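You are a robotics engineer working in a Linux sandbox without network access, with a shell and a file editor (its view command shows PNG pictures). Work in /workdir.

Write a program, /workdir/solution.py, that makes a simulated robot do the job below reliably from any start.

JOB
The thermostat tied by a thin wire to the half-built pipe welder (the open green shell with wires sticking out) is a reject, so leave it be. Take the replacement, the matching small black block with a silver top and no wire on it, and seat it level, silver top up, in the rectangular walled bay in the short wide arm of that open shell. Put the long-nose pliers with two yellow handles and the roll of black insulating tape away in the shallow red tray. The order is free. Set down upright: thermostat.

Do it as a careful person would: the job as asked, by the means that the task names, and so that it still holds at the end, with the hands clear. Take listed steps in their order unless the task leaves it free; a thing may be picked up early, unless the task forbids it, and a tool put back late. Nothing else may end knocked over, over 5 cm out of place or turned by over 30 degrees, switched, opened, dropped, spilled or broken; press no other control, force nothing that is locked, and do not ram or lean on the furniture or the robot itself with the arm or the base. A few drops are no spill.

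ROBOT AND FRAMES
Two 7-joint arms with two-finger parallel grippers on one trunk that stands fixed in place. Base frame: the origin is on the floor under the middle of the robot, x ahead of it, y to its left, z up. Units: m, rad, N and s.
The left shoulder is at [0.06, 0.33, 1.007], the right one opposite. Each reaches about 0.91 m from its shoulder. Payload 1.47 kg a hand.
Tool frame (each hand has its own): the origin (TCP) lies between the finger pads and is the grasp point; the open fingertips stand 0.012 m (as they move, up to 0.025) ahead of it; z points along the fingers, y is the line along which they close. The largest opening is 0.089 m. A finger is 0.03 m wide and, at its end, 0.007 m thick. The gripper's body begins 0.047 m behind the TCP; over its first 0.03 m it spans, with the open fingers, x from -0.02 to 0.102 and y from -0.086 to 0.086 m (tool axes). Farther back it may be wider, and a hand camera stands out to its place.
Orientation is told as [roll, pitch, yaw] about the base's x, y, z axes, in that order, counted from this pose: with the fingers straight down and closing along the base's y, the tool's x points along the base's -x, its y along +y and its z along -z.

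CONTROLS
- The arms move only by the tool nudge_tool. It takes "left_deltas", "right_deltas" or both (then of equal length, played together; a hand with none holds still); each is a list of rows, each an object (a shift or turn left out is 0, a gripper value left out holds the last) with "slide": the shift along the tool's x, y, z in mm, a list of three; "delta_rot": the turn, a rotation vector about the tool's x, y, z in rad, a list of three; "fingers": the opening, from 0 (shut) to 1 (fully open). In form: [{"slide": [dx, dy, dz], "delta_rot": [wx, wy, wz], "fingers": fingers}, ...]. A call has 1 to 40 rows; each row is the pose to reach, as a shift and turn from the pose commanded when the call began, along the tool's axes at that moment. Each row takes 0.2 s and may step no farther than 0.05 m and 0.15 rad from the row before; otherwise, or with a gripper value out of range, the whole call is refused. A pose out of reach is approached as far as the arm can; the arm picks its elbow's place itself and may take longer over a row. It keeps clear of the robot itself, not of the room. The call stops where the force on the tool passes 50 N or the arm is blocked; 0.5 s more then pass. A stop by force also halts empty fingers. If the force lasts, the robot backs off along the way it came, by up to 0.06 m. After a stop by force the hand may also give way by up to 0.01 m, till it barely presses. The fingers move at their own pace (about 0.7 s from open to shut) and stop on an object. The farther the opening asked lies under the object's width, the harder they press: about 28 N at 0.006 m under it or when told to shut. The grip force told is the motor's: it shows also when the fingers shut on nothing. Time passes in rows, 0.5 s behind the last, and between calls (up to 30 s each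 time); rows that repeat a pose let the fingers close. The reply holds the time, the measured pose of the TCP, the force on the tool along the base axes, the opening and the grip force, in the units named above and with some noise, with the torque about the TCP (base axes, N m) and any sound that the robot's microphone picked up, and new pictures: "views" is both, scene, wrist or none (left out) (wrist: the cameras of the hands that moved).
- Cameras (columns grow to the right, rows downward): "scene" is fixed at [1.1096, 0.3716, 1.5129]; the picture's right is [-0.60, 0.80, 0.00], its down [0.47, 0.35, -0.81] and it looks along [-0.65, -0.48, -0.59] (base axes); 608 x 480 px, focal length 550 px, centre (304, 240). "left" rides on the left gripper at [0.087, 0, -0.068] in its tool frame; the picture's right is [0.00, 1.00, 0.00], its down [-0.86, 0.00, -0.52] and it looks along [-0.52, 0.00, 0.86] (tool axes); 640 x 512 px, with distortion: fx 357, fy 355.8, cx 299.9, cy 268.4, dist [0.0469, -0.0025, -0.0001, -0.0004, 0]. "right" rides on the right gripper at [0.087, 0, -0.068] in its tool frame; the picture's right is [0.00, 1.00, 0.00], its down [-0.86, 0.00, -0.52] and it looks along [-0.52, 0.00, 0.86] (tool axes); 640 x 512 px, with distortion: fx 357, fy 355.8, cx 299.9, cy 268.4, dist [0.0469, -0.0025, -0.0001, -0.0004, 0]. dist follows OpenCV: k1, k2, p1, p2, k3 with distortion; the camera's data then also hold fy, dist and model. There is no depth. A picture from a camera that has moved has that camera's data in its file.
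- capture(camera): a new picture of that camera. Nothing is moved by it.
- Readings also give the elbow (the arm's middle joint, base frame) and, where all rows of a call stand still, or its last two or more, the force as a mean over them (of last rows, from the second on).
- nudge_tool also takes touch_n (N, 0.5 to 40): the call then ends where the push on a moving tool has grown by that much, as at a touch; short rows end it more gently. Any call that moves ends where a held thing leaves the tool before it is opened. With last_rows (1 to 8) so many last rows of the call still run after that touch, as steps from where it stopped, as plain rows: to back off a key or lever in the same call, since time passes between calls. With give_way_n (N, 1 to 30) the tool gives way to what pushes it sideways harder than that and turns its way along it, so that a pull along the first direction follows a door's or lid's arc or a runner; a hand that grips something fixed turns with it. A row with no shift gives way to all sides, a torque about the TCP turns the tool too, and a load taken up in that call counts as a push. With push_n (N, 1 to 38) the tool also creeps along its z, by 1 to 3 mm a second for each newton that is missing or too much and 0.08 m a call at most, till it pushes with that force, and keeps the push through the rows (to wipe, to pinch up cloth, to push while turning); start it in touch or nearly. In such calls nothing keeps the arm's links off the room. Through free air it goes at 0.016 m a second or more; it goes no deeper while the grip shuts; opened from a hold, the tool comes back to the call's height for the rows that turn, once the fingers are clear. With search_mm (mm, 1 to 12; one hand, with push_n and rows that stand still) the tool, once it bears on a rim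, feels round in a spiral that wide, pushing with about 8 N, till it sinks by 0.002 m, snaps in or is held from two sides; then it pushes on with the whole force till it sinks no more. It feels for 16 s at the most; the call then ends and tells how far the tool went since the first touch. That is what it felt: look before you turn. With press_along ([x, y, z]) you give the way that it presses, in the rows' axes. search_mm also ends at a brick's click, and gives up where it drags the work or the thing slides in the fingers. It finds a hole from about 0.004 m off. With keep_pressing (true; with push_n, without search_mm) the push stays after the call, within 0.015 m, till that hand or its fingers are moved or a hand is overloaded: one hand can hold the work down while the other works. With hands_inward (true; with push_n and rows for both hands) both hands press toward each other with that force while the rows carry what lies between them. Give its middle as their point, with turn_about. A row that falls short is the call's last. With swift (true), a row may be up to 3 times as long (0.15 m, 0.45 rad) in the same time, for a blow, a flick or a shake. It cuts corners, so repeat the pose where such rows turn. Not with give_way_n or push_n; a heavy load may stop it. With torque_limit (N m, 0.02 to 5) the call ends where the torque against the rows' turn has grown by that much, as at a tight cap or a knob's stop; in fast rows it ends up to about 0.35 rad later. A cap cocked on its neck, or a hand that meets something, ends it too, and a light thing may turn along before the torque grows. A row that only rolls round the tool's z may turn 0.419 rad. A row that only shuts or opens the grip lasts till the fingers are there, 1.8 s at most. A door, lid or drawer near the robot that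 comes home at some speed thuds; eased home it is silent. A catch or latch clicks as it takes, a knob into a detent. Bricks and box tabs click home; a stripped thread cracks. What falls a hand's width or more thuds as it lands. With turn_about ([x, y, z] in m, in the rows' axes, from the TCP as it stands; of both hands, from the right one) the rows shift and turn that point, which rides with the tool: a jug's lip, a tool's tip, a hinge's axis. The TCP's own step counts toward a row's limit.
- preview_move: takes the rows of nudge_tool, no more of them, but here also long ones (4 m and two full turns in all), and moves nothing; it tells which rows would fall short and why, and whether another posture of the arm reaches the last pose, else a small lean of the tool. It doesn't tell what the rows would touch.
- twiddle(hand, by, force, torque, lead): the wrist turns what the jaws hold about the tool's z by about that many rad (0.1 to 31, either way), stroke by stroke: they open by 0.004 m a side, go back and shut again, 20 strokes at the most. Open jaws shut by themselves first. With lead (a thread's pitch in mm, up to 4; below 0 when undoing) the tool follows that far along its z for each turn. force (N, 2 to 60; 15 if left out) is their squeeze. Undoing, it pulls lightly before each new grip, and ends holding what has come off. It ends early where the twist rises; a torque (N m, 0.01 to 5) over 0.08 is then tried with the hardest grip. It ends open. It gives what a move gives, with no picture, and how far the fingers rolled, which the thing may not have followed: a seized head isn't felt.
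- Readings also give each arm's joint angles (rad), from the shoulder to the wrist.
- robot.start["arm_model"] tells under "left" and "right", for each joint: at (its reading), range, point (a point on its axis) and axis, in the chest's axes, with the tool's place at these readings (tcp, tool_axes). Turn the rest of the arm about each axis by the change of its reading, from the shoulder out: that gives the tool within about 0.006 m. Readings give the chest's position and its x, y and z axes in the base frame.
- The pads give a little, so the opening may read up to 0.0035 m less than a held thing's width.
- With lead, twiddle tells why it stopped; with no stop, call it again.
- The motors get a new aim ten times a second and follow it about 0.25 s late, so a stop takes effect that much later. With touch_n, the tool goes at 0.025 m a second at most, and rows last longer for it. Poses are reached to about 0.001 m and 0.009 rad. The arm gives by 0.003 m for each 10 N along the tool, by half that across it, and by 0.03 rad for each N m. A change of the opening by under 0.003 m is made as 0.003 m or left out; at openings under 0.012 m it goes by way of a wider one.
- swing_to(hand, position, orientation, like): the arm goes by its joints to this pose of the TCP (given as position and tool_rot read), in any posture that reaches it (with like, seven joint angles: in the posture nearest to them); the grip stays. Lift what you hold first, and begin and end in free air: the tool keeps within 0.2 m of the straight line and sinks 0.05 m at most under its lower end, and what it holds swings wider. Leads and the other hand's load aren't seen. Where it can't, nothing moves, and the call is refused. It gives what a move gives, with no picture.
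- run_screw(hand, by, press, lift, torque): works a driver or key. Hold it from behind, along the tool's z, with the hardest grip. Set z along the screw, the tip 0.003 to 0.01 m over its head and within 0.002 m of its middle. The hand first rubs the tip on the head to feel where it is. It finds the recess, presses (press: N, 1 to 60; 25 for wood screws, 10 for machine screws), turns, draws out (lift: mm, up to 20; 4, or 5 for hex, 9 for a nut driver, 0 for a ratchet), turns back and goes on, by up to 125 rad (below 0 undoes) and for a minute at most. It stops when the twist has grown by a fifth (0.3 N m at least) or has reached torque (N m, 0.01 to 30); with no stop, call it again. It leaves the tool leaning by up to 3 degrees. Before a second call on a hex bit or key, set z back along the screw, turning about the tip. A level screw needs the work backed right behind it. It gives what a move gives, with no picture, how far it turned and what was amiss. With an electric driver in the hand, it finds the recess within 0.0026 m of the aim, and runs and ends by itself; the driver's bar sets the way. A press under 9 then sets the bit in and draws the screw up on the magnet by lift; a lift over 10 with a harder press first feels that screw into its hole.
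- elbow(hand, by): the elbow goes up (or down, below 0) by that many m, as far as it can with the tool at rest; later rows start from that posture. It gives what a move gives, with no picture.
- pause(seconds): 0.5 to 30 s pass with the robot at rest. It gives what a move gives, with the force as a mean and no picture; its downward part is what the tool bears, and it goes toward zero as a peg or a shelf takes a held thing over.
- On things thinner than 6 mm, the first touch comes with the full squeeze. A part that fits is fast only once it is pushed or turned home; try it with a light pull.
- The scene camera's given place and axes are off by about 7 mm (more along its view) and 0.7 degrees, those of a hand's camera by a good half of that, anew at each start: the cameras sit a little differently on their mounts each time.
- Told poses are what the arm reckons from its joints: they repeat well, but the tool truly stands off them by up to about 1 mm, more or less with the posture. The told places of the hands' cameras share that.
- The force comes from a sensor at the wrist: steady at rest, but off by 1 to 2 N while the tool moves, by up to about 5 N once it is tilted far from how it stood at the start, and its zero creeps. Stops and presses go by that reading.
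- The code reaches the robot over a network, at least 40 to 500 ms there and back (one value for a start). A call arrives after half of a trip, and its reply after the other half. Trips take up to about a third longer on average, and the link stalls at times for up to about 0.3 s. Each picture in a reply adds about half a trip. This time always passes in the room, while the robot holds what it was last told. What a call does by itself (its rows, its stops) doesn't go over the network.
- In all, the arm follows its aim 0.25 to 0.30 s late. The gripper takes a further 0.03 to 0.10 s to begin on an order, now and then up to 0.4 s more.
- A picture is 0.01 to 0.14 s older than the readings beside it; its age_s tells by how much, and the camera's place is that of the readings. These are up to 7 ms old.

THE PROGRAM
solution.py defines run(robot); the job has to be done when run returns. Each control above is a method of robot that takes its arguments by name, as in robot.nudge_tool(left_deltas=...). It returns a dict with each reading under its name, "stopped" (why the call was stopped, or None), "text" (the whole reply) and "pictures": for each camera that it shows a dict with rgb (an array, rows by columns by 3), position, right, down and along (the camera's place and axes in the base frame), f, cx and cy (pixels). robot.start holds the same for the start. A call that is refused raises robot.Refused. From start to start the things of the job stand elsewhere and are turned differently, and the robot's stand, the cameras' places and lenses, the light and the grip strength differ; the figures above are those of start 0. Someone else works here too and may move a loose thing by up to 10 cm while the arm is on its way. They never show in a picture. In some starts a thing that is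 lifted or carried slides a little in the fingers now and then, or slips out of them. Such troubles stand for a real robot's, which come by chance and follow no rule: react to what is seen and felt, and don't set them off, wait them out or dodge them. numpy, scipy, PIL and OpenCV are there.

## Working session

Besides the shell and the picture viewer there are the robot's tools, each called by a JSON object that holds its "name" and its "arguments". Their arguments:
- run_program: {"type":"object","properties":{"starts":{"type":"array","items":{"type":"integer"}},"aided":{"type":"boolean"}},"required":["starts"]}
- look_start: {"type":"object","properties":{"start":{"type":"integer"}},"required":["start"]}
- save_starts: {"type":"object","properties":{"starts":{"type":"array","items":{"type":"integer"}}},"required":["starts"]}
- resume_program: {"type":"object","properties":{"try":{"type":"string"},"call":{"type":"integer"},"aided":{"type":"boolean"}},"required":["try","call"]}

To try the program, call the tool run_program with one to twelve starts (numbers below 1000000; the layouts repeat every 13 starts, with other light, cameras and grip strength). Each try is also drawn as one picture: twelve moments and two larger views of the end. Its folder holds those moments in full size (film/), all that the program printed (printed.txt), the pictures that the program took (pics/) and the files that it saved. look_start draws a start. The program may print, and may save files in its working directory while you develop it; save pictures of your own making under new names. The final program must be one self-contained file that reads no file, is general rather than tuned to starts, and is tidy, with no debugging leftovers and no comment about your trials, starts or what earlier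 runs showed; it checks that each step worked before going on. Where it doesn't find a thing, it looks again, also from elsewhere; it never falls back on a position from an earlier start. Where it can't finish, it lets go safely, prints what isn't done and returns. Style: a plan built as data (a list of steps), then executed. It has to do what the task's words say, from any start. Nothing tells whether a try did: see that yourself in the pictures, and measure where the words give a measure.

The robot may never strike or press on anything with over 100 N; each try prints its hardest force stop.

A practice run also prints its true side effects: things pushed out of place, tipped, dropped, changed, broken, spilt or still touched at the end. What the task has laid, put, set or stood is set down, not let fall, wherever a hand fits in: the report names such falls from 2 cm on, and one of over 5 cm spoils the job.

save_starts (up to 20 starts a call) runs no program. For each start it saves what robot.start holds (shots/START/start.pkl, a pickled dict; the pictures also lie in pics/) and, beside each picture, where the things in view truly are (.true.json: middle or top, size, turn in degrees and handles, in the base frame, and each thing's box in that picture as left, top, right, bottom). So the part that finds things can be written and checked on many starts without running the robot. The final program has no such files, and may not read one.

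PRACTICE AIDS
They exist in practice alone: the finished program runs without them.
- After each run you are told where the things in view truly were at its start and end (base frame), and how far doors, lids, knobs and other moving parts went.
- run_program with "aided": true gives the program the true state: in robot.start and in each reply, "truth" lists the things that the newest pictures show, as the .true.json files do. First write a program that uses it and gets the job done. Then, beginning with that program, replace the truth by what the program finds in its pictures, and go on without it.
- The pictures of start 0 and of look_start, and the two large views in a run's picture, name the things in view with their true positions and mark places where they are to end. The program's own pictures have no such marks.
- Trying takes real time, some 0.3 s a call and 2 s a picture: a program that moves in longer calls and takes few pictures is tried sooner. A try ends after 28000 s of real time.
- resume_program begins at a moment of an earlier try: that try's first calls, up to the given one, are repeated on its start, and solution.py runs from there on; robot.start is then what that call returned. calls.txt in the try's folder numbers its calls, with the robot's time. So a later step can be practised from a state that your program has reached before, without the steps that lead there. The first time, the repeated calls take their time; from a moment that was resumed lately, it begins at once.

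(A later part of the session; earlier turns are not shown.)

```bash
cd /workdir && ls . src tools runs && cat build.sh && cat tools/tail.py && cat runs/007_start3/log.txt
```

```text
.:
__pycache__
build.sh
pics
runs
shots
solution.py
src
start0
tools
view

runs:
002_start0
003_start0
004_start0
004_start11
005_start0
006_start1
006_start10
006_start11
006_start12
006_start2
006_start3
006_start4
006_start5
006_start6
006_start7
006_start8
006_start9
007_start3

src:
10_geometry.py
20_views.py
30_things.py
40_calibration.py
50_hand.py
60_planning.py
70_job.py

tools:
calib.py
cam.py
dev.py
fing.py
lay.py
meas0.py
mont.py
motion.py
p1.py
summ.py
t1.py
t2.py
t3.py
t4.py
t5.py
tail.py
v1.py
v2.py
v3.py
v4.py
v5.py
v6.py
x.py
y.py
#!/bin/sh
cd /workdir
if [ "$1" = final ]; then cat src/*.py > solution.py; else cat src/*.py tools/tail.py > solution.py; fi
python -m py_compile solution.py && wc -l solution.py


# ======== DEV TAIL
import pickle as _pk, time as _tm, traceback as _tb
_LOG = open('log.txt', 'w')
_TRUTH, _REC = {}, []
def log(*a):
    _LOG.write(' '.join(str(x) for x in a) + '\n'); _LOG.flush()
_print = print
def print(*a):
    log('PRINT', *a); _print(*a)
np.set_printoptions(precision=1, suppress=True, linewidth=200)
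def _v(M): return np.r_[M[:3, 3] * 1000, np.degrees([tilt(M), heading(M)])]
_NAMES = {THERMOSTAT: 'spare thermostat', SHELL: 'thermostat bay of the half-built welder', PLIERS: 'long-nose pliers', TAPE: 'insulating tape', TRAY: 'thermostat tray'}
def _t(kind):
    t = _TRUTH.get(_NAMES[kind])
    if not t: return ''
    extra = _TRUTH.get('long-nose pliers moving arm', {}).get('pivot') if kind is PLIERS else t.get('foot_top_z')
    return f"TRUE {t.get('centre', t.get('top'))} yaw {t.get('yaw')} tilt {t.get('tilt')} {extra}"
class _Robot:
    def __init__(s, r): s.r, s.start, s.Refused, s.n = r, r.start, r.Refused, 0
    def __getattr__(s, name):
        def call(**k):
            r = getattr(s.r, name)(**k); s.n += 1
            for t in r.get('truth', []): _TRUTH[t['name']] = t
            side = k.get('camera') or k.get('hand') or ('left' if 'left_deltas' in k else 'right')
            if side == 'scene': side = 'left'
            snd = [l for l in r['text'].split('\n') if 'sound' in l.lower() or 'heard' in l.lower()]
            log(f"  #{s.n} {r['time']} {name[:5]} {side[0]} n={len(k.get(side + '_deltas', []))} {r[side + '_position']} w {r[side + '_gripper_width']} {r[side + '_gripper_force']} F {r[side + '_wrist_force']} q {np.round(r[side + '_joint angles'], 1).tolist()} el {r[side + '_elbow'][2]}", 'touch' if 'touch_n' in k else '', 'PIC' if r['pictures'] else '', (r['stopped'] or '')[:110], *snd)
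            _REC.append((s.n, {a: b for a, b in r.items() if a not in ('pictures',)}))
            return r
        return call
def _wrap(owner, name, after):
    f = getattr(owner, name) if not isinstance(owner, dict) else owner[name]
    def g(*a, **k):
        t0 = _tm.process_time()
        try: r = f(*a, **k)
        except Trouble as e:
            log('TROUBLE in', name, e); raise
        after(r, _tm.process_time() - t0, *a, **k); return r
    setattr(owner, name, g) if not isinstance(owner, dict) else owner.__setitem__(name, g)
_wrap(Eyes, 'spot', lambda r, dt, s, view, kind, centre, radius, *a, **k: log(f'    spot {kind.name} r={radius} {dt:.1f}s', *[f'{x.likeness:.2f}*{x.support:.2f} {_v(x.pose)}' for x in r[:3]]))
_wrap(Eyes, 'locate', lambda r, dt, s, kind, *a, **k: log('LOCATED', kind.name, _v(s.known[kind]), _t(kind)))
def _plan(p, dt, s, *a):
    tool = p.start @ p.grasp.tool
    log(f'PLAN {p.kind.name} {p.hand.side} {type(p.goal).__name__} cost {p.cost:.1f} pads {p.grasp.pads * 1e3} open {p.grasp.opening * 1e3:.0f} lean {np.degrees(np.arccos(-tool[2, 2])):.0f} start {_v(p.start)} place {_v(p.place)} gaps pick {1e3 * p.room.gaps(p.room.solids, tool, gripper_points(p.grasp.opening)):.1f} place {1e3 * p.room.gaps(p.room.solids, p.place @ p.grasp.tool, gripper_points(p.grasp.width + RELEASE)):.1f} body {1e3 * p.room.gaps(p.room.solids, p.place, BODIES[p.kind]):.1f} {dt:.1f}s')
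_wrap(Job, 'choose', _plan)
def _fit(r, dt, view, kind, start, slack=None, **k):
    if slack: log(f'    refit {kind.name} support {r[1]:.2f} moved {difference(start, r[0]) * 1e3}', _t(kind))
_wrap(globals(), 'fit_thing', _fit)
_wrap(globals(), 'fit_held', lambda r, dt, view, kind, e, pads: log(f'    held {kind.name} support {r[1]:.2f} moved {difference(e @ pose(pads), r[0] @ pose(pads)) * 1e3} at {_v(r[0])}', _t(kind)))
_wrap(globals(), 'camera_mount', lambda r, dt, *a: log(f'    mount {r[1]:.2f} {difference(np.eye(4), r[0]) * 1e3}'))
_wrap(globals(), 'wire_strength', lambda r, dt, *a: log(f'    wire {r:.2f}'))
_wrap(Job, 'set_down', lambda r, dt, s, p, place, way: log(f'SET DOWN {p.kind.name} {r * 1e3:.1f} above; off {difference(place, p.hand.tool @ p.held) * 1e3}'))
_run = run
def run(robot):
    try: _run(_Robot(robot))
    except Exception:
        log(_tb.format_exc()); raise
    finally: _pk.dump(_REC, open('rec.pkl', 'wb'))
  #1 5.7 nudge l n=25 [0.4001, 0.4505, 1.0804] w 0.0887 0.0 F [-0.2, 0.1, 0.4] q [0.0, -0.4, -0.3, 2.1, -0.1, 1.4, -0.2] el 1.2952   
  #2 11.4 nudge r n=25 [0.5634, -0.2922, 1.2004] w 0.0364 0.0 F [-0.1, -0.5, -0.1] q [0.6, -0.3, -0.5, 1.9, -0.2, 1.0, 0.2] el 1.3001  PIC 
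    mount 0.91 [-0.3  1.2 -1.4  2.1  5.3  5.2]
    spot shell r=0.36 3.9s
    spot tray r=0.36 0.3s 1.00*1.00 [ 767.  -169.9  794.5    2.5   88.9]
    spot pliers r=0.36 0.7s 0.98*0.95 [664.8 -84.8 800.    0.1   1.9] 0.83*0.95 [664.9 -84.9 800.    0.1   1.8]
    spot tape r=0.36 0.3s 0.97*1.00 [ 625.1 -291.3  799.9    0.3    0. ]
    spot thermostat r=0.36 1.8s 1.00*0.91 [605.6  -1.8 800.    0.   70.5]
  #3 22.0 nudge r n=7 [0.3991, -0.4491, 1.079] w 0.0364 0.1 F [-0.5, 0.0, 0.9] q [0.5, -0.5, -0.6, 2.1, -0.3, 1.5, -0.0] el 1.2799   
  #4 24.9 nudge l n=10 [0.5547, 0.1457, 1.1397] w 0.036 0.0 F [0.5, 0.1, -0.5] q [0.3, -0.2, 0.1, 2.0, 0.0, 0.9, -0.0] el 1.3048  PIC 
    mount 0.84 [-2.4  3.7 -4.7  0.3  3.8 -2.6]
    spot shell r=0.36 3.6s 0.90*0.97 [580.1 229.5 799.9   0.   16.9] 0.81*0.96 [580.1 229.5 799.9   0.   16.9]
    spot thermostat r=0.36 1.9s 1.00*0.98 [606.1  -2.8 799.9   0.   71. ] 0.95*0.87 [687.8 270.  800.    0.   -0.5]
  #5 33.5 nudge l n=7 [0.5196, 0.2408, 0.925] w 0.036 0.1 F [-0.3, 0.1, 0.2] q [0.2, -0.1, 0.0, 2.4, 0.0, 0.6, -0.0] el 1.3039  PIC 
    spot shell r=0.13 3.8s 0.92*0.99 [579.8 229.  799.6   0.   16.6]
LOCATED shell [579.8 229.  799.6   0.   16.6] TRUE [0.582, 0.229, 0.802] yaw -73.0 tilt None None
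  #6 39.5 nudge l n=7 [0.5539, 0.0283, 0.9053] w 0.036 0.1 F [0.6, -0.2, -0.3] q [0.4, 0.3, 0.2, 2.0, -0.1, 0.6, 0.1] el 1.2778  PIC 
    spot thermostat r=0.13 0.3s 1.00*0.96 [605.9  -2.7 800.    0.   71.1]
    spot pliers r=0.012 0.1s
LOCATED thermostat [605.9  -2.7 800.    0.   71.1] TRUE [0.609, -0.002, 0.815] yaw 71.0 tilt 0 [0.8, 0.83]
PLAN thermostat left Bay cost 4.1 pads [ 0.   0.  15.5] open 37 lean 0 start [ 605.9   -2.7  800.     0.  -108.9] place [579.8 229.  801.6   0.  -73.4] gaps pick 42.0 place 2.2 body 2.0 2.9s
  #7 46.2 nudge l n=13 [0.6066, -0.0023, 0.8917] w 0.036 0.0 F [-0.3, -0.1, 0.3] q [0.3, 0.7, 0.3, 1.3, -0.2, 1.2, -1.2] el 1.205  PIC 
    refit thermostat support 0.83 moved [-0.7  0.2  0.1 -0.1 -2.6  4. ] TRUE [0.609, -0.002, 0.815] yaw 71.0 tilt 0 [0.8, 0.83]
  #8 47.5 nudge l n=2 [0.6062, -0.0015, 0.8667] w 0.036 0.1 F [-0.1, 0.0, 0.6] q [0.3, 0.7, 0.3, 1.4, -0.2, 1.1, -1.2] el 1.2   
  #9 49.5 nudge l n=7 [0.6062, -0.0024, 0.8369] w 0.036 0.0 F [-0.1, -0.1, 0.4] q [0.3, 0.7, 0.3, 1.4, -0.2, 1.0, -1.2] el 1.191 touch  
  #10 50.6 nudge l n=1 [0.6061, -0.0024, 0.8369] w 0.0229 28.0 F [-0.3, -0.1, 0.3] q [0.3, 0.7, 0.3, 1.4, -0.2, 1.0, -1.2] el 1.191   
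  #11 52.3 nudge l n=5 [0.6063, -0.0017, 0.8741] w 0.0229 28.5 F [-0.1, -0.2, -0.3] q [0.3, 0.7, 0.3, 1.4, -0.2, 1.1, -1.2] el 1.201   
  #13 53.7 nudge l n=1 [0.6067, -0.0018, 0.8746] w 0.0268 0.1 F [-0.1, 0.2, 0.0] q [0.3, 0.7, 0.3, 1.4, -0.2, 1.1, -1.2] el 1.201   
  #14 54.6 nudge l n=1 [0.6062, -0.0017, 0.8843] w 0.0268 0.0 F [0.0, 0.1, -0.1] q [0.3, 0.7, 0.3, 1.4, -0.2, 1.1, -1.2] el 1.2029   
Traceback (most recent call last):
  File "solution.py", line 1342, in run
    try: _run(_Robot(robot))
         ~~~~^^^^^^^^^^^^^^^
  File "solution.py", line 1279, in run
    undone = [step for step in PLAN if not job.attempt(step)]
                                           ~~~~~~~~~~~^^^^^^
  File "solution.py", line 1250, in attempt
    self.transfer(plan)
    ~~~~~~~~~~~~~^^^^^^
  File "solution.py", line 1227, in transfer
    self.to_goal(plan)
    ~~~~~~~~~~~~^^^^^^
  File "solution.py", line 1204, in to_goal
    self.check_grip(plan)
    ~~~~~~~~~~~~~~~^^^^^^
  File "solution.py", line 1157, in check_grip
    view = plan.hand.view()
  File "solution.py", line 700, in view
    picture = self.reply["pictures"].get(self.side) or self.robot.capture(camera=self.side)["pictures"][self.side]
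                                                       ~~~~~~~~~~~~~~~~~~^^^^^^^^^^^^^^^^^^
  File "solution.py", line 1314, in call
    log(f"  #{s.n} {r['time']} {name[:5]} {side[0]} n={len(k.get(side + '_deltas', []))} {r[side + '_position']} w {r[side + '_gripper_width']} {r[side + '_gripper_force']} F {r[side + '_wrist_force']} q {np.round(r[side + '_joint angles'], 1).tolist()} el {r[side + '_elbow'][2]}", 'touch' if 'touch_n' in k else '', 'PIC' if r['pictures'] else '', (r['stopped'] or '')[:110], *snd)
                    ~^^^^^^^^
KeyError: 'time'
```

```bash
cd /workdir && cat src/00* src/10* src/20* src/30* src/40*
```

```text
"""Seat the spare thermostat in the pipe welder's bay; put pliers and tape in the red tray.

Things are found by matching their shapes in the hand cameras' pictures. Grasps and places
are chosen by checking the gripper's shape and the arm's reach against what was seen.
Lengths are in m and angles in rad; a pose is a 4 x 4 matrix in the base frame.
"""
from dataclasses import dataclass
from itertools import product

import cv2
import numpy as np
from scipy.spatial.transform import Rotation

MM = 0.001
BENCH = 0.800                               # height of the bench top
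UP = np.array([0.0, 0.0, 1.0])


class Trouble(Exception):
    """A step did not work; the text says why."""


# ---------------------------------------------------------------- poses

def turn(vector):
    return Rotation.from_rotvec(vector).as_matrix()


def pose(position=(0, 0, 0), rotation=None):
    matrix = np.eye(4)
    matrix[:3, 3] = position
    if rotation is not None:
        matrix[:3, :3] = rotation
    return matrix


def flat_pose(x, y, z, yaw):
    return pose((x, y, z), turn(yaw * UP))


def shifted(matrix, shift):
    return pose(matrix[:3, 3] + shift, matrix[:3, :3])


def moved(matrix, points):
    return np.asarray(points) @ matrix[:3, :3].T + matrix[:3, 3]


def inverse(matrix):
    return np.linalg.inv(matrix)


def nudged(matrix, change):
    """A pose shifted and turned about its own origin, along its own axes."""
    return matrix @ pose(change[:3], turn(change[3:]))


def difference(start, end):
    """The shift and turn that nudge one pose into the other."""
    offset = inverse(start) @ end
    return np.r_[offset[:3, 3], Rotation.from_matrix(offset[:3, :3]).as_rotvec()]


def heading(matrix):
    return np.arctan2(matrix[1, 0], matrix[0, 0])


def tilt(matrix):
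    return np.arccos(np.clip(matrix[2, 2], -1, 1))


def levelled(matrix):
    return flat_pose(*matrix[:3, 3], heading(matrix))


def apart(a, b):
    """Distance between two poses as seen from above."""
    return np.linalg.norm(a[:2, 3] - b[:2, 3])


def wrapped(angle, period=2 * np.pi):
    return (angle + period / 2) % period - period / 2


def unit(vectors):
    return vectors / (np.linalg.norm(vectors, axis=-1, keepdims=True) + 1e-12)


def bearing(angle):
    return np.array([np.cos(angle), np.sin(angle), 0.0])


# ---------------------------------------------------------------- pictures

FULL_OPENING = 0.0888
CAMERA_DIP = np.radians(31.2)
CAMERA_ON_TOOL = pose((0.087, 0, -0.068), np.array([
    [0, -np.cos(CAMERA_DIP), -np.sin(CAMERA_DIP)],
    [1, 0, 0],
    [0, -np.sin(CAMERA_DIP), np.cos(CAMERA_DIP)]]))


def fingertip(opening):
    """How far the fingertips stand ahead of the TCP; they ride on swinging links."""
    return np.sqrt(0.055 ** 2 - (opening / 2 - 0.009) ** 2) - 0.030


def sample(image, pixels):
    """A picture's values at a two-dimensional array of pixels."""
    pixels = np.nan_to_num(pixels).clip(-1e4, 1e4).astype(np.float32)
    return cv2.remap(image, pixels[..., 0], pixels[..., 1], cv2.INTER_LINEAR,
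                     borderMode=cv2.BORDER_REPLICATE)


def blur(image, sigma):
    return cv2.GaussianBlur(image, (0, 0), sigma)


def ramp(values, zero, one):
    return np.clip((values - zero) / (one - zero), 0, 1)


class View:
    """One picture with its camera. `mount` is the camera's offset from its told place."""

    def __init__(self, picture, mount=None, opening=None, bench_rgb=None):
        self.rgb = picture["rgb"].astype(np.float32)
        axes = np.array([picture["right"], picture["down"], picture["along"]]).T
        self.told = pose(picture["position"], Rotation.from_matrix(axes).as_matrix())
        self.focal = np.array([picture["f"], picture.get("fy", picture["f"])])
        self.centre = np.array([picture["cx"], picture["cy"]])
        self.radial = np.array(picture.get("dist", (0, 0)))[:2]
        self.opening = opening
        self.camera = self.told if mount is None else self.told @ mount
        self.eye = self.camera[:3, 3]
        self.tool = self.told @ inverse(CAMERA_ON_TOOL)
        self.frame = np.zeros(self.rgb.shape[:2], np.float32)
        self.frame[3:-3, 3:-3] = 1
        self.clear = self.frame.copy()
        if opening is not None:
            self.mask_fingers()
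        self.bench_rgb = self.commonest_colour() if bench_rgb is None else bench_rgb
        self.colours = {}

    def commonest_colour(self):
        """The bench's colour: the median of the dull pixels over the work area."""
        points = np.mgrid[0.6:0.95:0.005, -0.45:0.3:0.005, BENCH:BENCH:1j].reshape(3, -1).T
        colours = sample(self.rgb, self.pixels(points)[None])[0] + 8
        dull = self.shows(points) & (colours.max(axis=1) < 1.7 * colours.min(axis=1))
        return np.median(colours[dull] if dull.any() else colours, axis=0)

    def mask_fingers(self):
        tip, half = fingertip(self.opening), self.opening / 2
        for side in (1, -1):
            corners = [(x, side * (half + y), tip + z) for x in (-0.016, 0.016) for y, z in
                       ((0, 0), (0.008, 0), (0.014, -0.008), (0.024, -0.05), (-0.004, -0.06))]
            self.hide(moved(self.tool, corners))

    def hide(self, points):
        """Leave out the part of the picture that lies behind these points."""
        cv2.fillConvexPoly(self.clear, cv2.convexHull(self.pixels(points).astype(np.int32)), 0)

    def pixels(self, points):
        local = (np.asarray(points) - self.eye) @ self.camera[:3, :3]
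        ray = local[..., :2] / np.maximum(local[..., 2:], 1e-3)
        square = np.minimum(np.sum(ray * ray, axis=-1, keepdims=True), 4.0)
        return self.centre + self.focal * ray * (1 + square * (self.radial[0] + square * self.radial[1]))

    def shows(self, points):
        return sample(self.clear, self.pixels(points).reshape(1, -1, 2))[0] > 0.99

    def scale(self, point):
        """Pixels per mm at a point."""
        return self.focal[0] * MM / max((point - self.eye) @ self.camera[:3, 2], 0.03)

    def channel(self, name):
        """A mix of the picture's colours in which one material stands out bright."""
        red, green, blue = cv2.split(self.rgb)
        return {"grey": lambda: (red + green + blue) / 3,
                "steel": lambda: 2 * blue - np.maximum(red, green),
                "green": lambda: green - 0.5 * np.maximum(red, blue),
                "yellow": lambda: np.minimum(red, green) - blue,
                "red": lambda: 200 * (red - green) / (red + green + 30)}[name]()

    def colour(self, name):
        """How much each pixel looks like a material, from 0 to 1; "not ..." gives the rest."""
        if name.startswith("not "):
            return 1 - self.colour(name[4:])
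        if name not in self.colours:
            red, green, blue = cv2.split(np.log((blur(self.rgb, 0.7) + 8) / self.bench_rgb))
            rosy, cool, light = red - green, blue - (red + green) / 2, (red + green + blue) / 3
            self.colours[name] = {
                "red": lambda: ramp(rosy, 0.25, 0.45) * ramp(blue - green, -0.4, -0.2),
                "yellow": lambda: ramp(cool, -0.3, -0.55) * ramp(np.abs(rosy), 0.45, 0.3),
                "green": lambda: ramp(rosy, -0.4, -0.7) * ramp(blue - green, -0.25, -0.45),
                "steel": lambda: ramp(cool, 0.04, 0.11) * ramp(light, -0.6, -0.3) * ramp(np.abs(rosy), 0.4, 0.25),
                "black": lambda: ramp(cool, 0.0, 0.1) * ramp(light, 0.0, -0.2),
                "card": lambda: ramp(light, -0.1, 0.15) * ramp(np.abs(cool + 0.05), 0.3, 0.15),
                "bench": lambda: ramp(np.abs(cool + 0.1), 0.26, 0.18) * ramp(np.abs(light + 0.1), 0.6, 0.4)
                * ramp(np.abs(rosy), 0.35, 0.2)}[name]()
        return self.colours[name]


# ---------------------------------------------------------------- fitting outlines to a picture

RISE, FALL, STEP, RIDGE = range(4)          # what the picture does across a line, going outward


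def line(start, end, outward, kind, spacing=1.5):
    """Samples along a straight edge given in mm: rows of point, tangent, outward, kind."""
    start, end = np.array(start, float), np.array(end, float)
    count = max(2, int(np.linalg.norm(end - start) / spacing) + 1)
    rest = np.r_[unit(end - start), outward, kind]
    return np.c_[np.linspace(start, end, count) * MM, np.tile(rest, (count, 1))]


def circle(x, y, z, radius, kind, count=16):
    angles = np.linspace(0, 2 * np.pi, count, endpoint=False)
    outward = np.c_[np.cos(angles), np.sin(angles), np.zeros(count)]
    return np.c_[(radius * outward + (x, y, z)) * MM, np.cross(UP, outward), outward, np.full(count, kind)]


def project_outline(view, outline, where):
    """Pixels of an outline's samples, with unit tangents and outward normals."""
    points = outline[:, :3]
    pixels = view.pixels(moved(where, points))
    tangent = unit(view.pixels(moved(where, points + 1e-4 * outline[:, 3:6])) - pixels)
    outward = view.pixels(moved(where, points + 1e-4 * outline[:, 6:9])) - pixels
    normal = tangent[:, ::-1] * (1, -1)
    return pixels, tangent, normal * np.sign(np.sum(normal * outward, axis=1, keepdims=True))


def edge_response(image, pixels, tangent, normal, kinds, reach, ridge):
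    """How well each sample's kind of edge shows at each offset along its normal."""
    pad = int(round(2 * max(ridge, 1.0)))
    steps = np.arange(-2 * reach - pad, 2 * reach + pad + 1) / 2
    across = pixels[:, None] + steps[:, None] * normal[:, None]
    profile = sum(sample(image, across + k * tangent[:, None]) for k in (-1.2, 0, 1.2)) / 3
    middle = np.arange(pad, len(steps) - pad)
    rise = profile[:, middle + 2] - profile[:, middle - 2]
    sides = profile[:, middle + pad], profile[:, middle - pad]
    crest = profile[:, middle] - 0.5 * (sides[0] + sides[1]) - 0.15 * np.abs(sides[0] - sides[1])
    response = np.choose(kinds[:, None], [rise, -rise, np.abs(rise), crest])
    return steps[middle], response


def find_edges(image, pixels, tangent, normal, kinds, reach, ridge):
    """Offset (px) of the best edge near each sample, and its strength."""
    steps, response = edge_response(image, pixels, tangent, normal, kinds, reach, ridge)
    best = np.argmax(response * np.exp(-0.5 * (steps / reach) ** 2), axis=1)
    rows, inner = np.arange(len(best)), best.clip(1, len(steps) - 2)
    before, peak, after = (response[rows, inner + k] for k in (-1, 0, 1))
    fraction = np.clip(0.5 * (before - after) / np.minimum(before - 2 * peak + after, -1e-6), -1, 1)
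    return steps[inner] + 0.5 * fraction, np.where(best == inner, peak, 0)


def fit_outline(view, image, outline, start, prior, spread, reaches, contrast, ridge=2.0, seen=None, least=0.7):
    """Move an outline from `start` onto the picture's edges.

    `spread` says how far each of the six coordinates may stray from `prior`. Gives the pose
    and the support: the share of the visible outline that lies on an edge of that contrast.
    No less than the share `least` of the outline counts as visible.
    """
    spread = np.array(spread, float)
    change = difference(prior, start) / spread
    seen, kinds, support = view.clear if seen is None else seen, outline[:, 9].astype(int), 0.0
    for reach in reaches:
        pixels, tangent, normal = project_outline(view, outline, nudged(prior, change * spread))
        offsets, strength = find_edges(image, pixels, tangent, normal, kinds, reach, ridge)
        visible = sample(seen, pixels[None])[0] > 0.99
        used = visible & (strength > contrast)
        points, normal = outline[used, :3], normal[used]
        targets = pixels[used] + offsets[used, None] * normal

        def misses(x):
            return np.sum((view.pixels(moved(nudged(prior, x * spread), points)) - targets) * normal, axis=1)

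        for _ in range(5):
            miss = misses(change)
            slope = np.array([(misses(change + 0.01 * axis) - miss) / 0.01 for axis in np.eye(6)])
            weight = np.minimum(strength[used] / (3 * contrast), 1) / (1 + (miss / max(0.6, reach / 3)) ** 2)
            change = change - np.linalg.solve((slope * weight) @ slope.T + np.eye(6), slope @ (weight * miss) + change)
        support = np.sum(np.abs(misses(change)) < 1.3) / max(visible.sum(), least * len(outline))
    return nudged(prior, change * spread), support


def best_pose(view, image, outline, poses, contrast, width, seen=None):
    """Of many poses, the one at which the outline shows best; `width` is that of its edges."""
    def picked(picture, across):
        points = outline[:, :3] + across * outline[:, 6:9]
        return sample(picture, view.pixels(points @ poses[:, :3, :3].transpose(0, 2, 1) + poses[:, None, :3, 3]))

    outer, inner = picked(image, width), picked(image, -width)
    crest = picked(image, 0) - np.maximum(outer, inner)
    response = np.choose(outline[None, :, 9].astype(int), [outer - inner, inner - outer, np.abs(outer - inner), crest])
    return poses[np.argmax(np.sum(np.tanh(response / contrast) * picked(view.clear if seen is None else seen, 0), axis=1))]


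def poses_around(where, spans, step, turns=((0, 0, 0),)):
    """A pose shifted over a grid along its own axes, with each of the turns."""
    ticks = [np.arange(-round(span / step), round(span / step) + 1) * step for span in spans]
    shifts = np.stack(np.meshgrid(*ticks), axis=-1).reshape(-1, 3)
    poses = np.tile(np.eye(4), (len(turns), len(shifts), 1, 1))
    poses[..., :3, :3], poses[..., :3, 3] = turn(np.array(turns, float))[:, None], shifts
    return where @ poses.reshape(-1, 4, 4)


# ---------------------------------------------------------------- the things (sizes in mm)

def box_outline(eye, half_x, half_y, low, top, corner, spacing):
    """The silhouette of a box from `eye`: the lower edge of the sides that face it."""
    edges = []
    for outward, depth, span in (((1, 0), half_x, half_y), ((0, 1), half_y, half_x)):
        for normal in (np.array(outward), -np.array(outward)):
            along = normal[::-1] * (span - corner)
            height = low if normal @ eye[:2] > depth else top
            edges.append(line((*(normal * depth - along), height), (*(normal * depth + along), height),
                              (*normal, 0), FALL, spacing))
    return np.vstack(edges)


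def block(from_x, to_x, from_y, to_y):
    return [(from_x, from_y), (to_x, from_y), (to_x, to_y), (from_x, to_y), (from_x, from_y)]


def rectangle(half_x, half_y):
    return block(-half_x, half_x, -half_y, half_y)


def arc(radius, start=0.0, end=2 * np.pi):
    return [radius * bearing(angle)[:2] for angle in np.linspace(start, end, 25)]


def mirrored(points):
    return [(x, -y) for x, y in points]


def flat(polyline, height=0):
    """A polyline in mm as points in m."""
    return np.c_[polyline, np.full(len(polyline), height)] * MM


def spaced(polyline, count):
    """Evenly spaced points along a polyline."""
    way = np.r_[0, np.cumsum(np.linalg.norm(np.diff(polyline, axis=0), axis=1))]
    stops = (np.arange(count) + 0.5) / count * way[-1]
    return np.array([np.interp(stops, way, column) for column in np.transpose(polyline)]).T


def thermostat_outline(eye):
    return np.vstack([box_outline(eye, 14.4, 11.3, 14.5, 17, 1.0, 1.2), circle(0, 0, 30, 2.4, STEP, 12)])


HELD_THERMOSTAT = np.vstack([
    line((14.2, -10, 16.8), (14.2, 10, 16.8), (1, 0, 0), RIDGE), circle(0, 0, 30, 2.4, FALL, 24),
    *[line((-14.4, side * 4, 17), (-14.4, side * 10, 17), (-1, 0, 0), STEP) for side in (1, -1)],
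    *[line((-13, side * 11.3, 17), (13, side * 11.3, 17), (0, side, 0), FALL) for side in (1, -1)]])


def shell_outline(_):
    """Rims, ribs and bosses of the open shell; the origin lies under the middle of the bay."""
    along_x = [line((start, y, 21.8), (end, y, 21.8), (0, 1, 0), RIDGE)
               for start, end, y in ((-38, 3, 20.05), (-38, 7, -20.05))]
    along_y = [line((x, start, z), (x, end, z), (1, 0, 0), RIDGE) for x, start, end, z in (
        (-42.1, -10, 10, 21.8), (54.7, -17, -5, 21.8), (12.2, -30, -60, 21.5), (44, -30, -60, 21.5),
        (13.7, -8, 12, 10.4), (-13.7, -8, 12, 10.4))]
    bosses = [circle(x, y, 21.3, 2.3, RIDGE, 10) for x, y in ((-36.2, 14.4), (-37.1, -14.5), (49.6, 0.1))]
    return np.vstack(along_x + along_y + bosses)


HANDLE = [(-28, 9.3), (-40, 12.5), (-50, 14.2), (-60, 15.3), (-70, 15.7), (-80, 15.6), (-90, 15), (-102, 13.5)]
PLIERS_SIDE = [(-108, 13), (-100, 18), (-90, 21.5), (-70, 23.5), (-50, 20.5), (-30, 14), (-22, 14), (-20, 9.5),
               (-3, 8.7), (20, 6), (60, 1.5)]
PLIERS_EDGE = PLIERS_SIDE + mirrored(PLIERS_SIDE)[::-1]


def pliers_outline(_, squeeze=0.0):
    """The yellow of the handles, each turned inward by `squeeze`; the origin lies under the pivot."""
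    outer = [(-40, 16.6, 9.5), (-60, 18.7, 9.5), (-72, 19, 9.5), (-82, 18.5, 9.5), (-92, 17, 9), (-106, 13.5, 7)]
    inner = [(-29, 5.6, 7), (-40, 9, 7), (-50, 11.2, 7), (-62, 12.4, 7), (-72, 12.4, 7), (-82, 11.5, 7)]
    edges = np.vstack([line(a, b, (0, outward, 0), FALL, 3.5)[:-1]
                       for path, outward in ((outer, 1), (inner, -1)) for a, b in zip(path, path[1:])]
                      + [line((-21.3, 5, 9), (-21.3, 11, 9), (1, 0, 0), FALL, 1.0),
                         line((-28, 13, 6), (-35, 16.2, 6), (0, 1, 0), FALL, 2.0)])
    edges[:, :9] = (edges[:, :9].reshape(-1, 3) @ turn(squeeze * UP).T).reshape(-1, 9)
    return np.vstack([edges, edges * ([1, -1, 1] * 3 + [1])])


def tape_outline(_):
    return circle(0, 0, 19, 19, RIDGE, 48)


def tray_outline(eye):
    return box_outline(eye, 65.8, 85.9, 1, 29, 8, 4.0)


@dataclass(eq=False)
class Kind:
    """How a thing looks, and what room it takes."""
    name: str
    period: float           # turn after which it looks the same; 0 for a round thing
    patches: list           # (colour, polyline) that make up its top view
    level: float            # height of that top view
    cell: float             # and its grain
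    slack: tuple            # how far a match of the top view may be off: mm, rad
    outline: object         # eye -> edges for the fine fit
    channel: str            # in which channel those edges show
    contrast: float         # how strongly at least
    blend: float            # and over what width
    loose: tuple            # how far it may stand off the bench: m, rad
    solids: list            # (polygon, height)
    held: object = None     # its edges as they show between the fingers


THERMOSTAT = Kind(
    name="thermostat", period=np.pi, level=17, cell=2.0, slack=(5, 1.5),
    patches=[("steel", rectangle(11, 8)), ("not steel", rectangle(20, 17)[:3]), ("not steel", rectangle(20, 17)[2:])],
    outline=thermostat_outline, channel="steel", contrast=8, blend=1.5, loose=(0.0005, 0.005),
    solids=[(rectangle(16.5, 11.3), 17), (arc(5), 30)], held=HELD_THERMOSTAT)
SHELL = Kind(
    name="shell", period=2 * np.pi, level=20, cell=4.0, slack=(16, 0.15),
    patches=[("green", [(-5, -14), (-36, -14), (-36, 26), (-5, 26)]), ("green", [(20, -30), (22, -135)]),
             ("green", [(38, -30), (36, -135)]), ("not green", [(-38, -33), (0, -33), (2, -130)]),
             ("not green", [(68, 20), (68, -33), (56, -130)]), ("not green", [(-54, -18), (-54, 25)]),
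             ("not green", [(15, 42), (50, 42)])],
    outline=shell_outline, channel="green", contrast=4, blend=1.8, loose=(0.0005, 0.003),
    solids=[(block(-43, 11, -21, -19.3), 22), (block(-43, 5, 19.3, 38), 22), (block(-43, -41, -21, 21), 22),
            (block(11, 45, -150, -19.3), 26), (block(36, 57, -20, 20), 26), (block(3, 60, 23, 125), 42)])
PLIERS = Kind(
    name="pliers", period=2 * np.pi, level=8, cell=2.5, slack=(10, 0.06),
    patches=[("yellow", HANDLE), ("yellow", mirrored(HANDLE)), ("not yellow", [(-45, 0), (-105, 0)]),
             ("not yellow", [(-15, 8), (10, 8), (10, -8), (-15, -8)]), ("steel", [(0, 0), (35, 0)])],
    outline=pliers_outline, channel="yellow", contrast=15, blend=3.0, loose=(0.0005, 0.008),
    solids=[(PLIERS_EDGE, 11)], held=pliers_outline(None, 0.122))
TAPE = Kind(
    name="tape", period=0.0, level=19, cell=1.5, slack=(4, 0.0),
    patches=[(colour, arc(radius, k * np.pi / 2, (k + 1) * np.pi / 2))
             for k in range(4) for colour, radius in (("card", 19), ("black", 26))],
    outline=tape_outline, channel="grey", contrast=15, blend=3.0, loose=(0.001, 0.05),
    solids=[(arc(31), 19)], held=tape_outline(None))
TRAY = Kind(
    name="tray", period=np.pi, level=30, cell=4.0, slack=(10, 0.12),
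    patches=[(colour, rectangle(65 + grow, 85 + grow)[k:k + 2])
             for k in range(4) for colour, grow in (("red", -8), ("not red", 14))],
    outline=tray_outline, channel="red", contrast=12, blend=4.0, loose=(0.004, 0.04),
    solids=[(wall, 30) for side in (1, -1)
            for wall in (block(62 * side, 65 * side, -85, 85), block(-65, 65, 82 * side, 85 * side))])


# ---------------------------------------------------------------- finding things in a picture

class Grid:
    """A square raster over the bench."""

    def __init__(self, centre, half, cell):
        self.cell, self.count = cell, 2 * int(np.ceil(half / cell)) + 1
        self.corner = np.asarray(centre[:2]) - cell * (self.count // 2)

    def blank(self):
        return np.zeros((self.count, self.count), np.float32)

    def points(self, height):
        x, y = np.meshgrid(*(self.corner[:, None] + self.cell * np.arange(self.count)))
        return np.stack([x, y, np.full(x.shape, height)], axis=-1)

    def cells(self, points):
        return (points[..., :2] - self.corner) / self.cell

    def drawn(self, corners):
        """A polygon as a mask."""
        return cv2.fillPoly(self.blank(), [np.round(16 * self.cells(corners)).astype(np.int32)], 1, shift=4)


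@dataclass(eq=False)
class Sighting:
    pose: np.ndarray
    likeness: float         # how well the colours match, 0 to 1
    support: float          # share of the outline that lies on edges

    @property
    def quality(self):
        return self.likeness * self.support


def likely_places(view, kind, centre, radius, count):
    """The best matches of a thing's top view within `radius`: pairs of pose and likeness."""
    patches = [(colour, spaced(polyline, 10) / kind.cell) for colour, polyline in kind.patches]
    rim = int(max(np.linalg.norm(spots, axis=1).max() for _, spots in patches)) + 1
    grid = Grid(centre, radius + rim * kind.cell * MM, kind.cell * MM)
    points = grid.points(BENCH + kind.level * MM)
    pixels, size = view.pixels(points), grid.count - 2 * rim
    clear = sample(view.clear, pixels)
    maps = {colour: blur(clear * sample(view.colour(colour), pixels) + (1 - clear) * (0.7 if "not" in colour else 0.3), 0.5)
            for colour, _ in patches}
    yaws = np.linspace(0, kind.period, max(1, round(kind.period * rim / 2.5)), endpoint=False)
    scores = np.ones((len(yaws), size, size), np.float32)
    for score, yaw in zip(scores, yaws):
        for colour, spots in patches:
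            offsets = np.round(spots @ turn(yaw * UP)[:2, :2].T).astype(int) + rim
            score *= sum(maps[colour][y:y + size, x:x + size] for x, y in offsets) / len(offsets)
    points = points[rim:-rim, rim:-rim]
    best = scores.max(axis=0) ** (1 / len(patches)) * (np.linalg.norm(points[..., :2] - centre[:2], axis=-1) <= radius)
    places = []
    while len(places) < count and best.max() > max([0.45] + [likeness - 0.2 for _, likeness in places]):
        row, column = np.unravel_index(best.argmax(), best.shape)
        places.append((flat_pose(*points[row, column, :2], BENCH, yaws[scores[:, row, column].argmax()]), best[row, column]))
        cv2.circle(best, (int(column), int(row)), round(0.025 / grid.cell), 0, -1)
    return places


def fine_fit(view, kind, outline, start, prior, spread, **options):
    width = kind.blend * view.scale(start[:3, 3])
    reaches = np.round(np.geomspace(max(3, width), 2, 3)).astype(int)
    return fit_outline(view, view.channel(kind.channel), outline, start, prior, spread, reaches,
                       kind.contrast, max(1.5, width), **options)


def fit_thing(view, kind, start, slack=None, loose=None, least=0.7):
    """Fit a thing's outline near a pose in which it would rest; gives its pose and the support."""
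    outline = kind.outline(moved(inverse(start), view.eye) / MM)
    (shift, swing), step = slack or kind.slack, min(kind.blend, 2.5) * 0.8 * MM
    count = int(np.ceil(swing * np.linalg.norm(outline[:, :2], axis=1).max() / step)) if kind.period else 0
    turns = np.outer(np.arange(-count, count + 1) * swing / max(count, 1), UP)
    poses = poses_around(start, (shift * MM, shift * MM, 0), step, turns)
    start = best_pose(view, blur(view.channel(kind.channel), 1.0), outline[::2], poses, 3 * kind.contrast, kind.blend * MM)
    height, lean = loose or kind.loose
    spread = (0.01, 0.01, height, lean, lean, 0.2 if kind.period else 1e-4)
    return fine_fit(view, kind, kind.outline(moved(inverse(start), view.eye) / MM), start, start, spread, least=least)


def fit_held(view, kind, expected, pads):
    """Fit a thing in the fingers, which may have slid and turned about `pads` (in its own frame)."""
    outline, prior = kind.held - np.r_[pads, np.zeros(7)], expected @ pose(pads)
    poses = poses_around(prior, (0.012, 0, 0.007), 0.0012, np.outer(np.arange(-0.6, 0.61, 0.075), (0, 1, 0)))
    coarse = best_pose(view, blur(view.channel(kind.channel), 1.5), outline, poses, 3 * kind.contrast, kind.blend * MM, view.frame)
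    fits = [fine_fit(view, kind, outline, start, prior, spread, seen=view.frame) for start, spread in (
        (prior, (0.001, 0.0005, 0.001, 0.005, 0.02, 0.01)), (coarse, (0.005, 0.001, 0.005, 0.01, 0.15, 0.03)))]
    where, support = fits[1] if fits[1][1] > fits[0][1] + 0.1 else fits[0]
    return where @ pose(-pads), support


def sightings(view, kind, centre, radius, count=3, resting=lambda where: where, loose=None):
    """Everything like that thing within `radius` of `centre`, the best first."""
    found = []
    for start, likeness in likely_places(view, kind, np.asarray(centre), radius, count):
        where, support = fit_thing(view, kind, resting(start), loose=loose)
        found.append(Sighting(where, likeness, support))
    return sorted(found, key=lambda sighting: -sighting.quality)


def wire_strength(view, where):
    """How brightly the best thin line shows that leads away from a thermostat."""
    grey = np.log(view.channel("grey") + 8)
    ridges = blur(cv2.morphologyEx(grey, cv2.MORPH_TOPHAT, np.ones((5, 5), np.uint8)), 0.6)
    rays = np.array([bearing(angle) for angle in np.linspace(0, 2 * np.pi, 360, endpoint=False)])
    points = np.arange(0.022, 0.04, 0.0005)[:, None, None] * rays + 0.016 * UP
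    best = np.full(len(rays), np.inf)
    for ring in sample(ridges, view.pixels(moved(where, points))):
        best = np.minimum(np.max([np.roll(best, step) for step in (-1, 0, 1)], axis=0), ring)
    return best.max()


# ---------------------------------------------------------------- where a hand camera really sits

def finger_outline(opening):
    """The edges of both dark fingers as their own camera sees them, in the tool frame."""
    tip, half, edges = fingertip(opening) / MM, opening / 2 / MM, []
    for side in (1, -1):
        for start, end, outward, spacing in (
                ((16.0, 3, -3.0), (16.0, 5.5, -3.0), (0, 0, 1), 0.35),
                ((10, 0, -2.45), (-10, 0, -2.45), (0, -1, 0), 1.5),
                ((-14, 0, -6), (-14, 0, -28), (0, -1, 0), 1.5),
                ((16.6, 6.8, -3), (16.6, 6.8, -11), (0, 1, 0), 1.0),
                ((8.6, 13.8, -13), (8.6, 13.8, -30), (0, 1, 0), 1.5),
                ((8.6, 9, -9.8), (8.6, 10.5, -9.8), (0, 0, 1), 0.35)):
            ends = (np.array([start, end]) + (0, half, tip)) * (1, side, 1)
            edges.append(line(*ends, np.multiply(outward, (1, side, 1)), RISE, spacing))
    return np.vstack(edges)


def camera_mount(picture, opening):
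    """The camera's offset from its told place, found from the fingers; and the fit's support."""
    view, outline = View(picture), finger_outline(opening)
    image = view.channel("grey")
    start = best_pose(view, blur(image, 1.5), outline, poses_around(view.tool, (0.009,) * 3, 0.0012), 15, 0.0006)
    seeming, support = fit_outline(view, image, outline, start, view.tool, [0.007] * 3 + [0.008] * 3, (6, 4, 3, 2), 6)
    return inverse(CAMERA_ON_TOOL) @ inverse(seeming) @ view.told, supportcat: 'src/00*': No such file or directory
```

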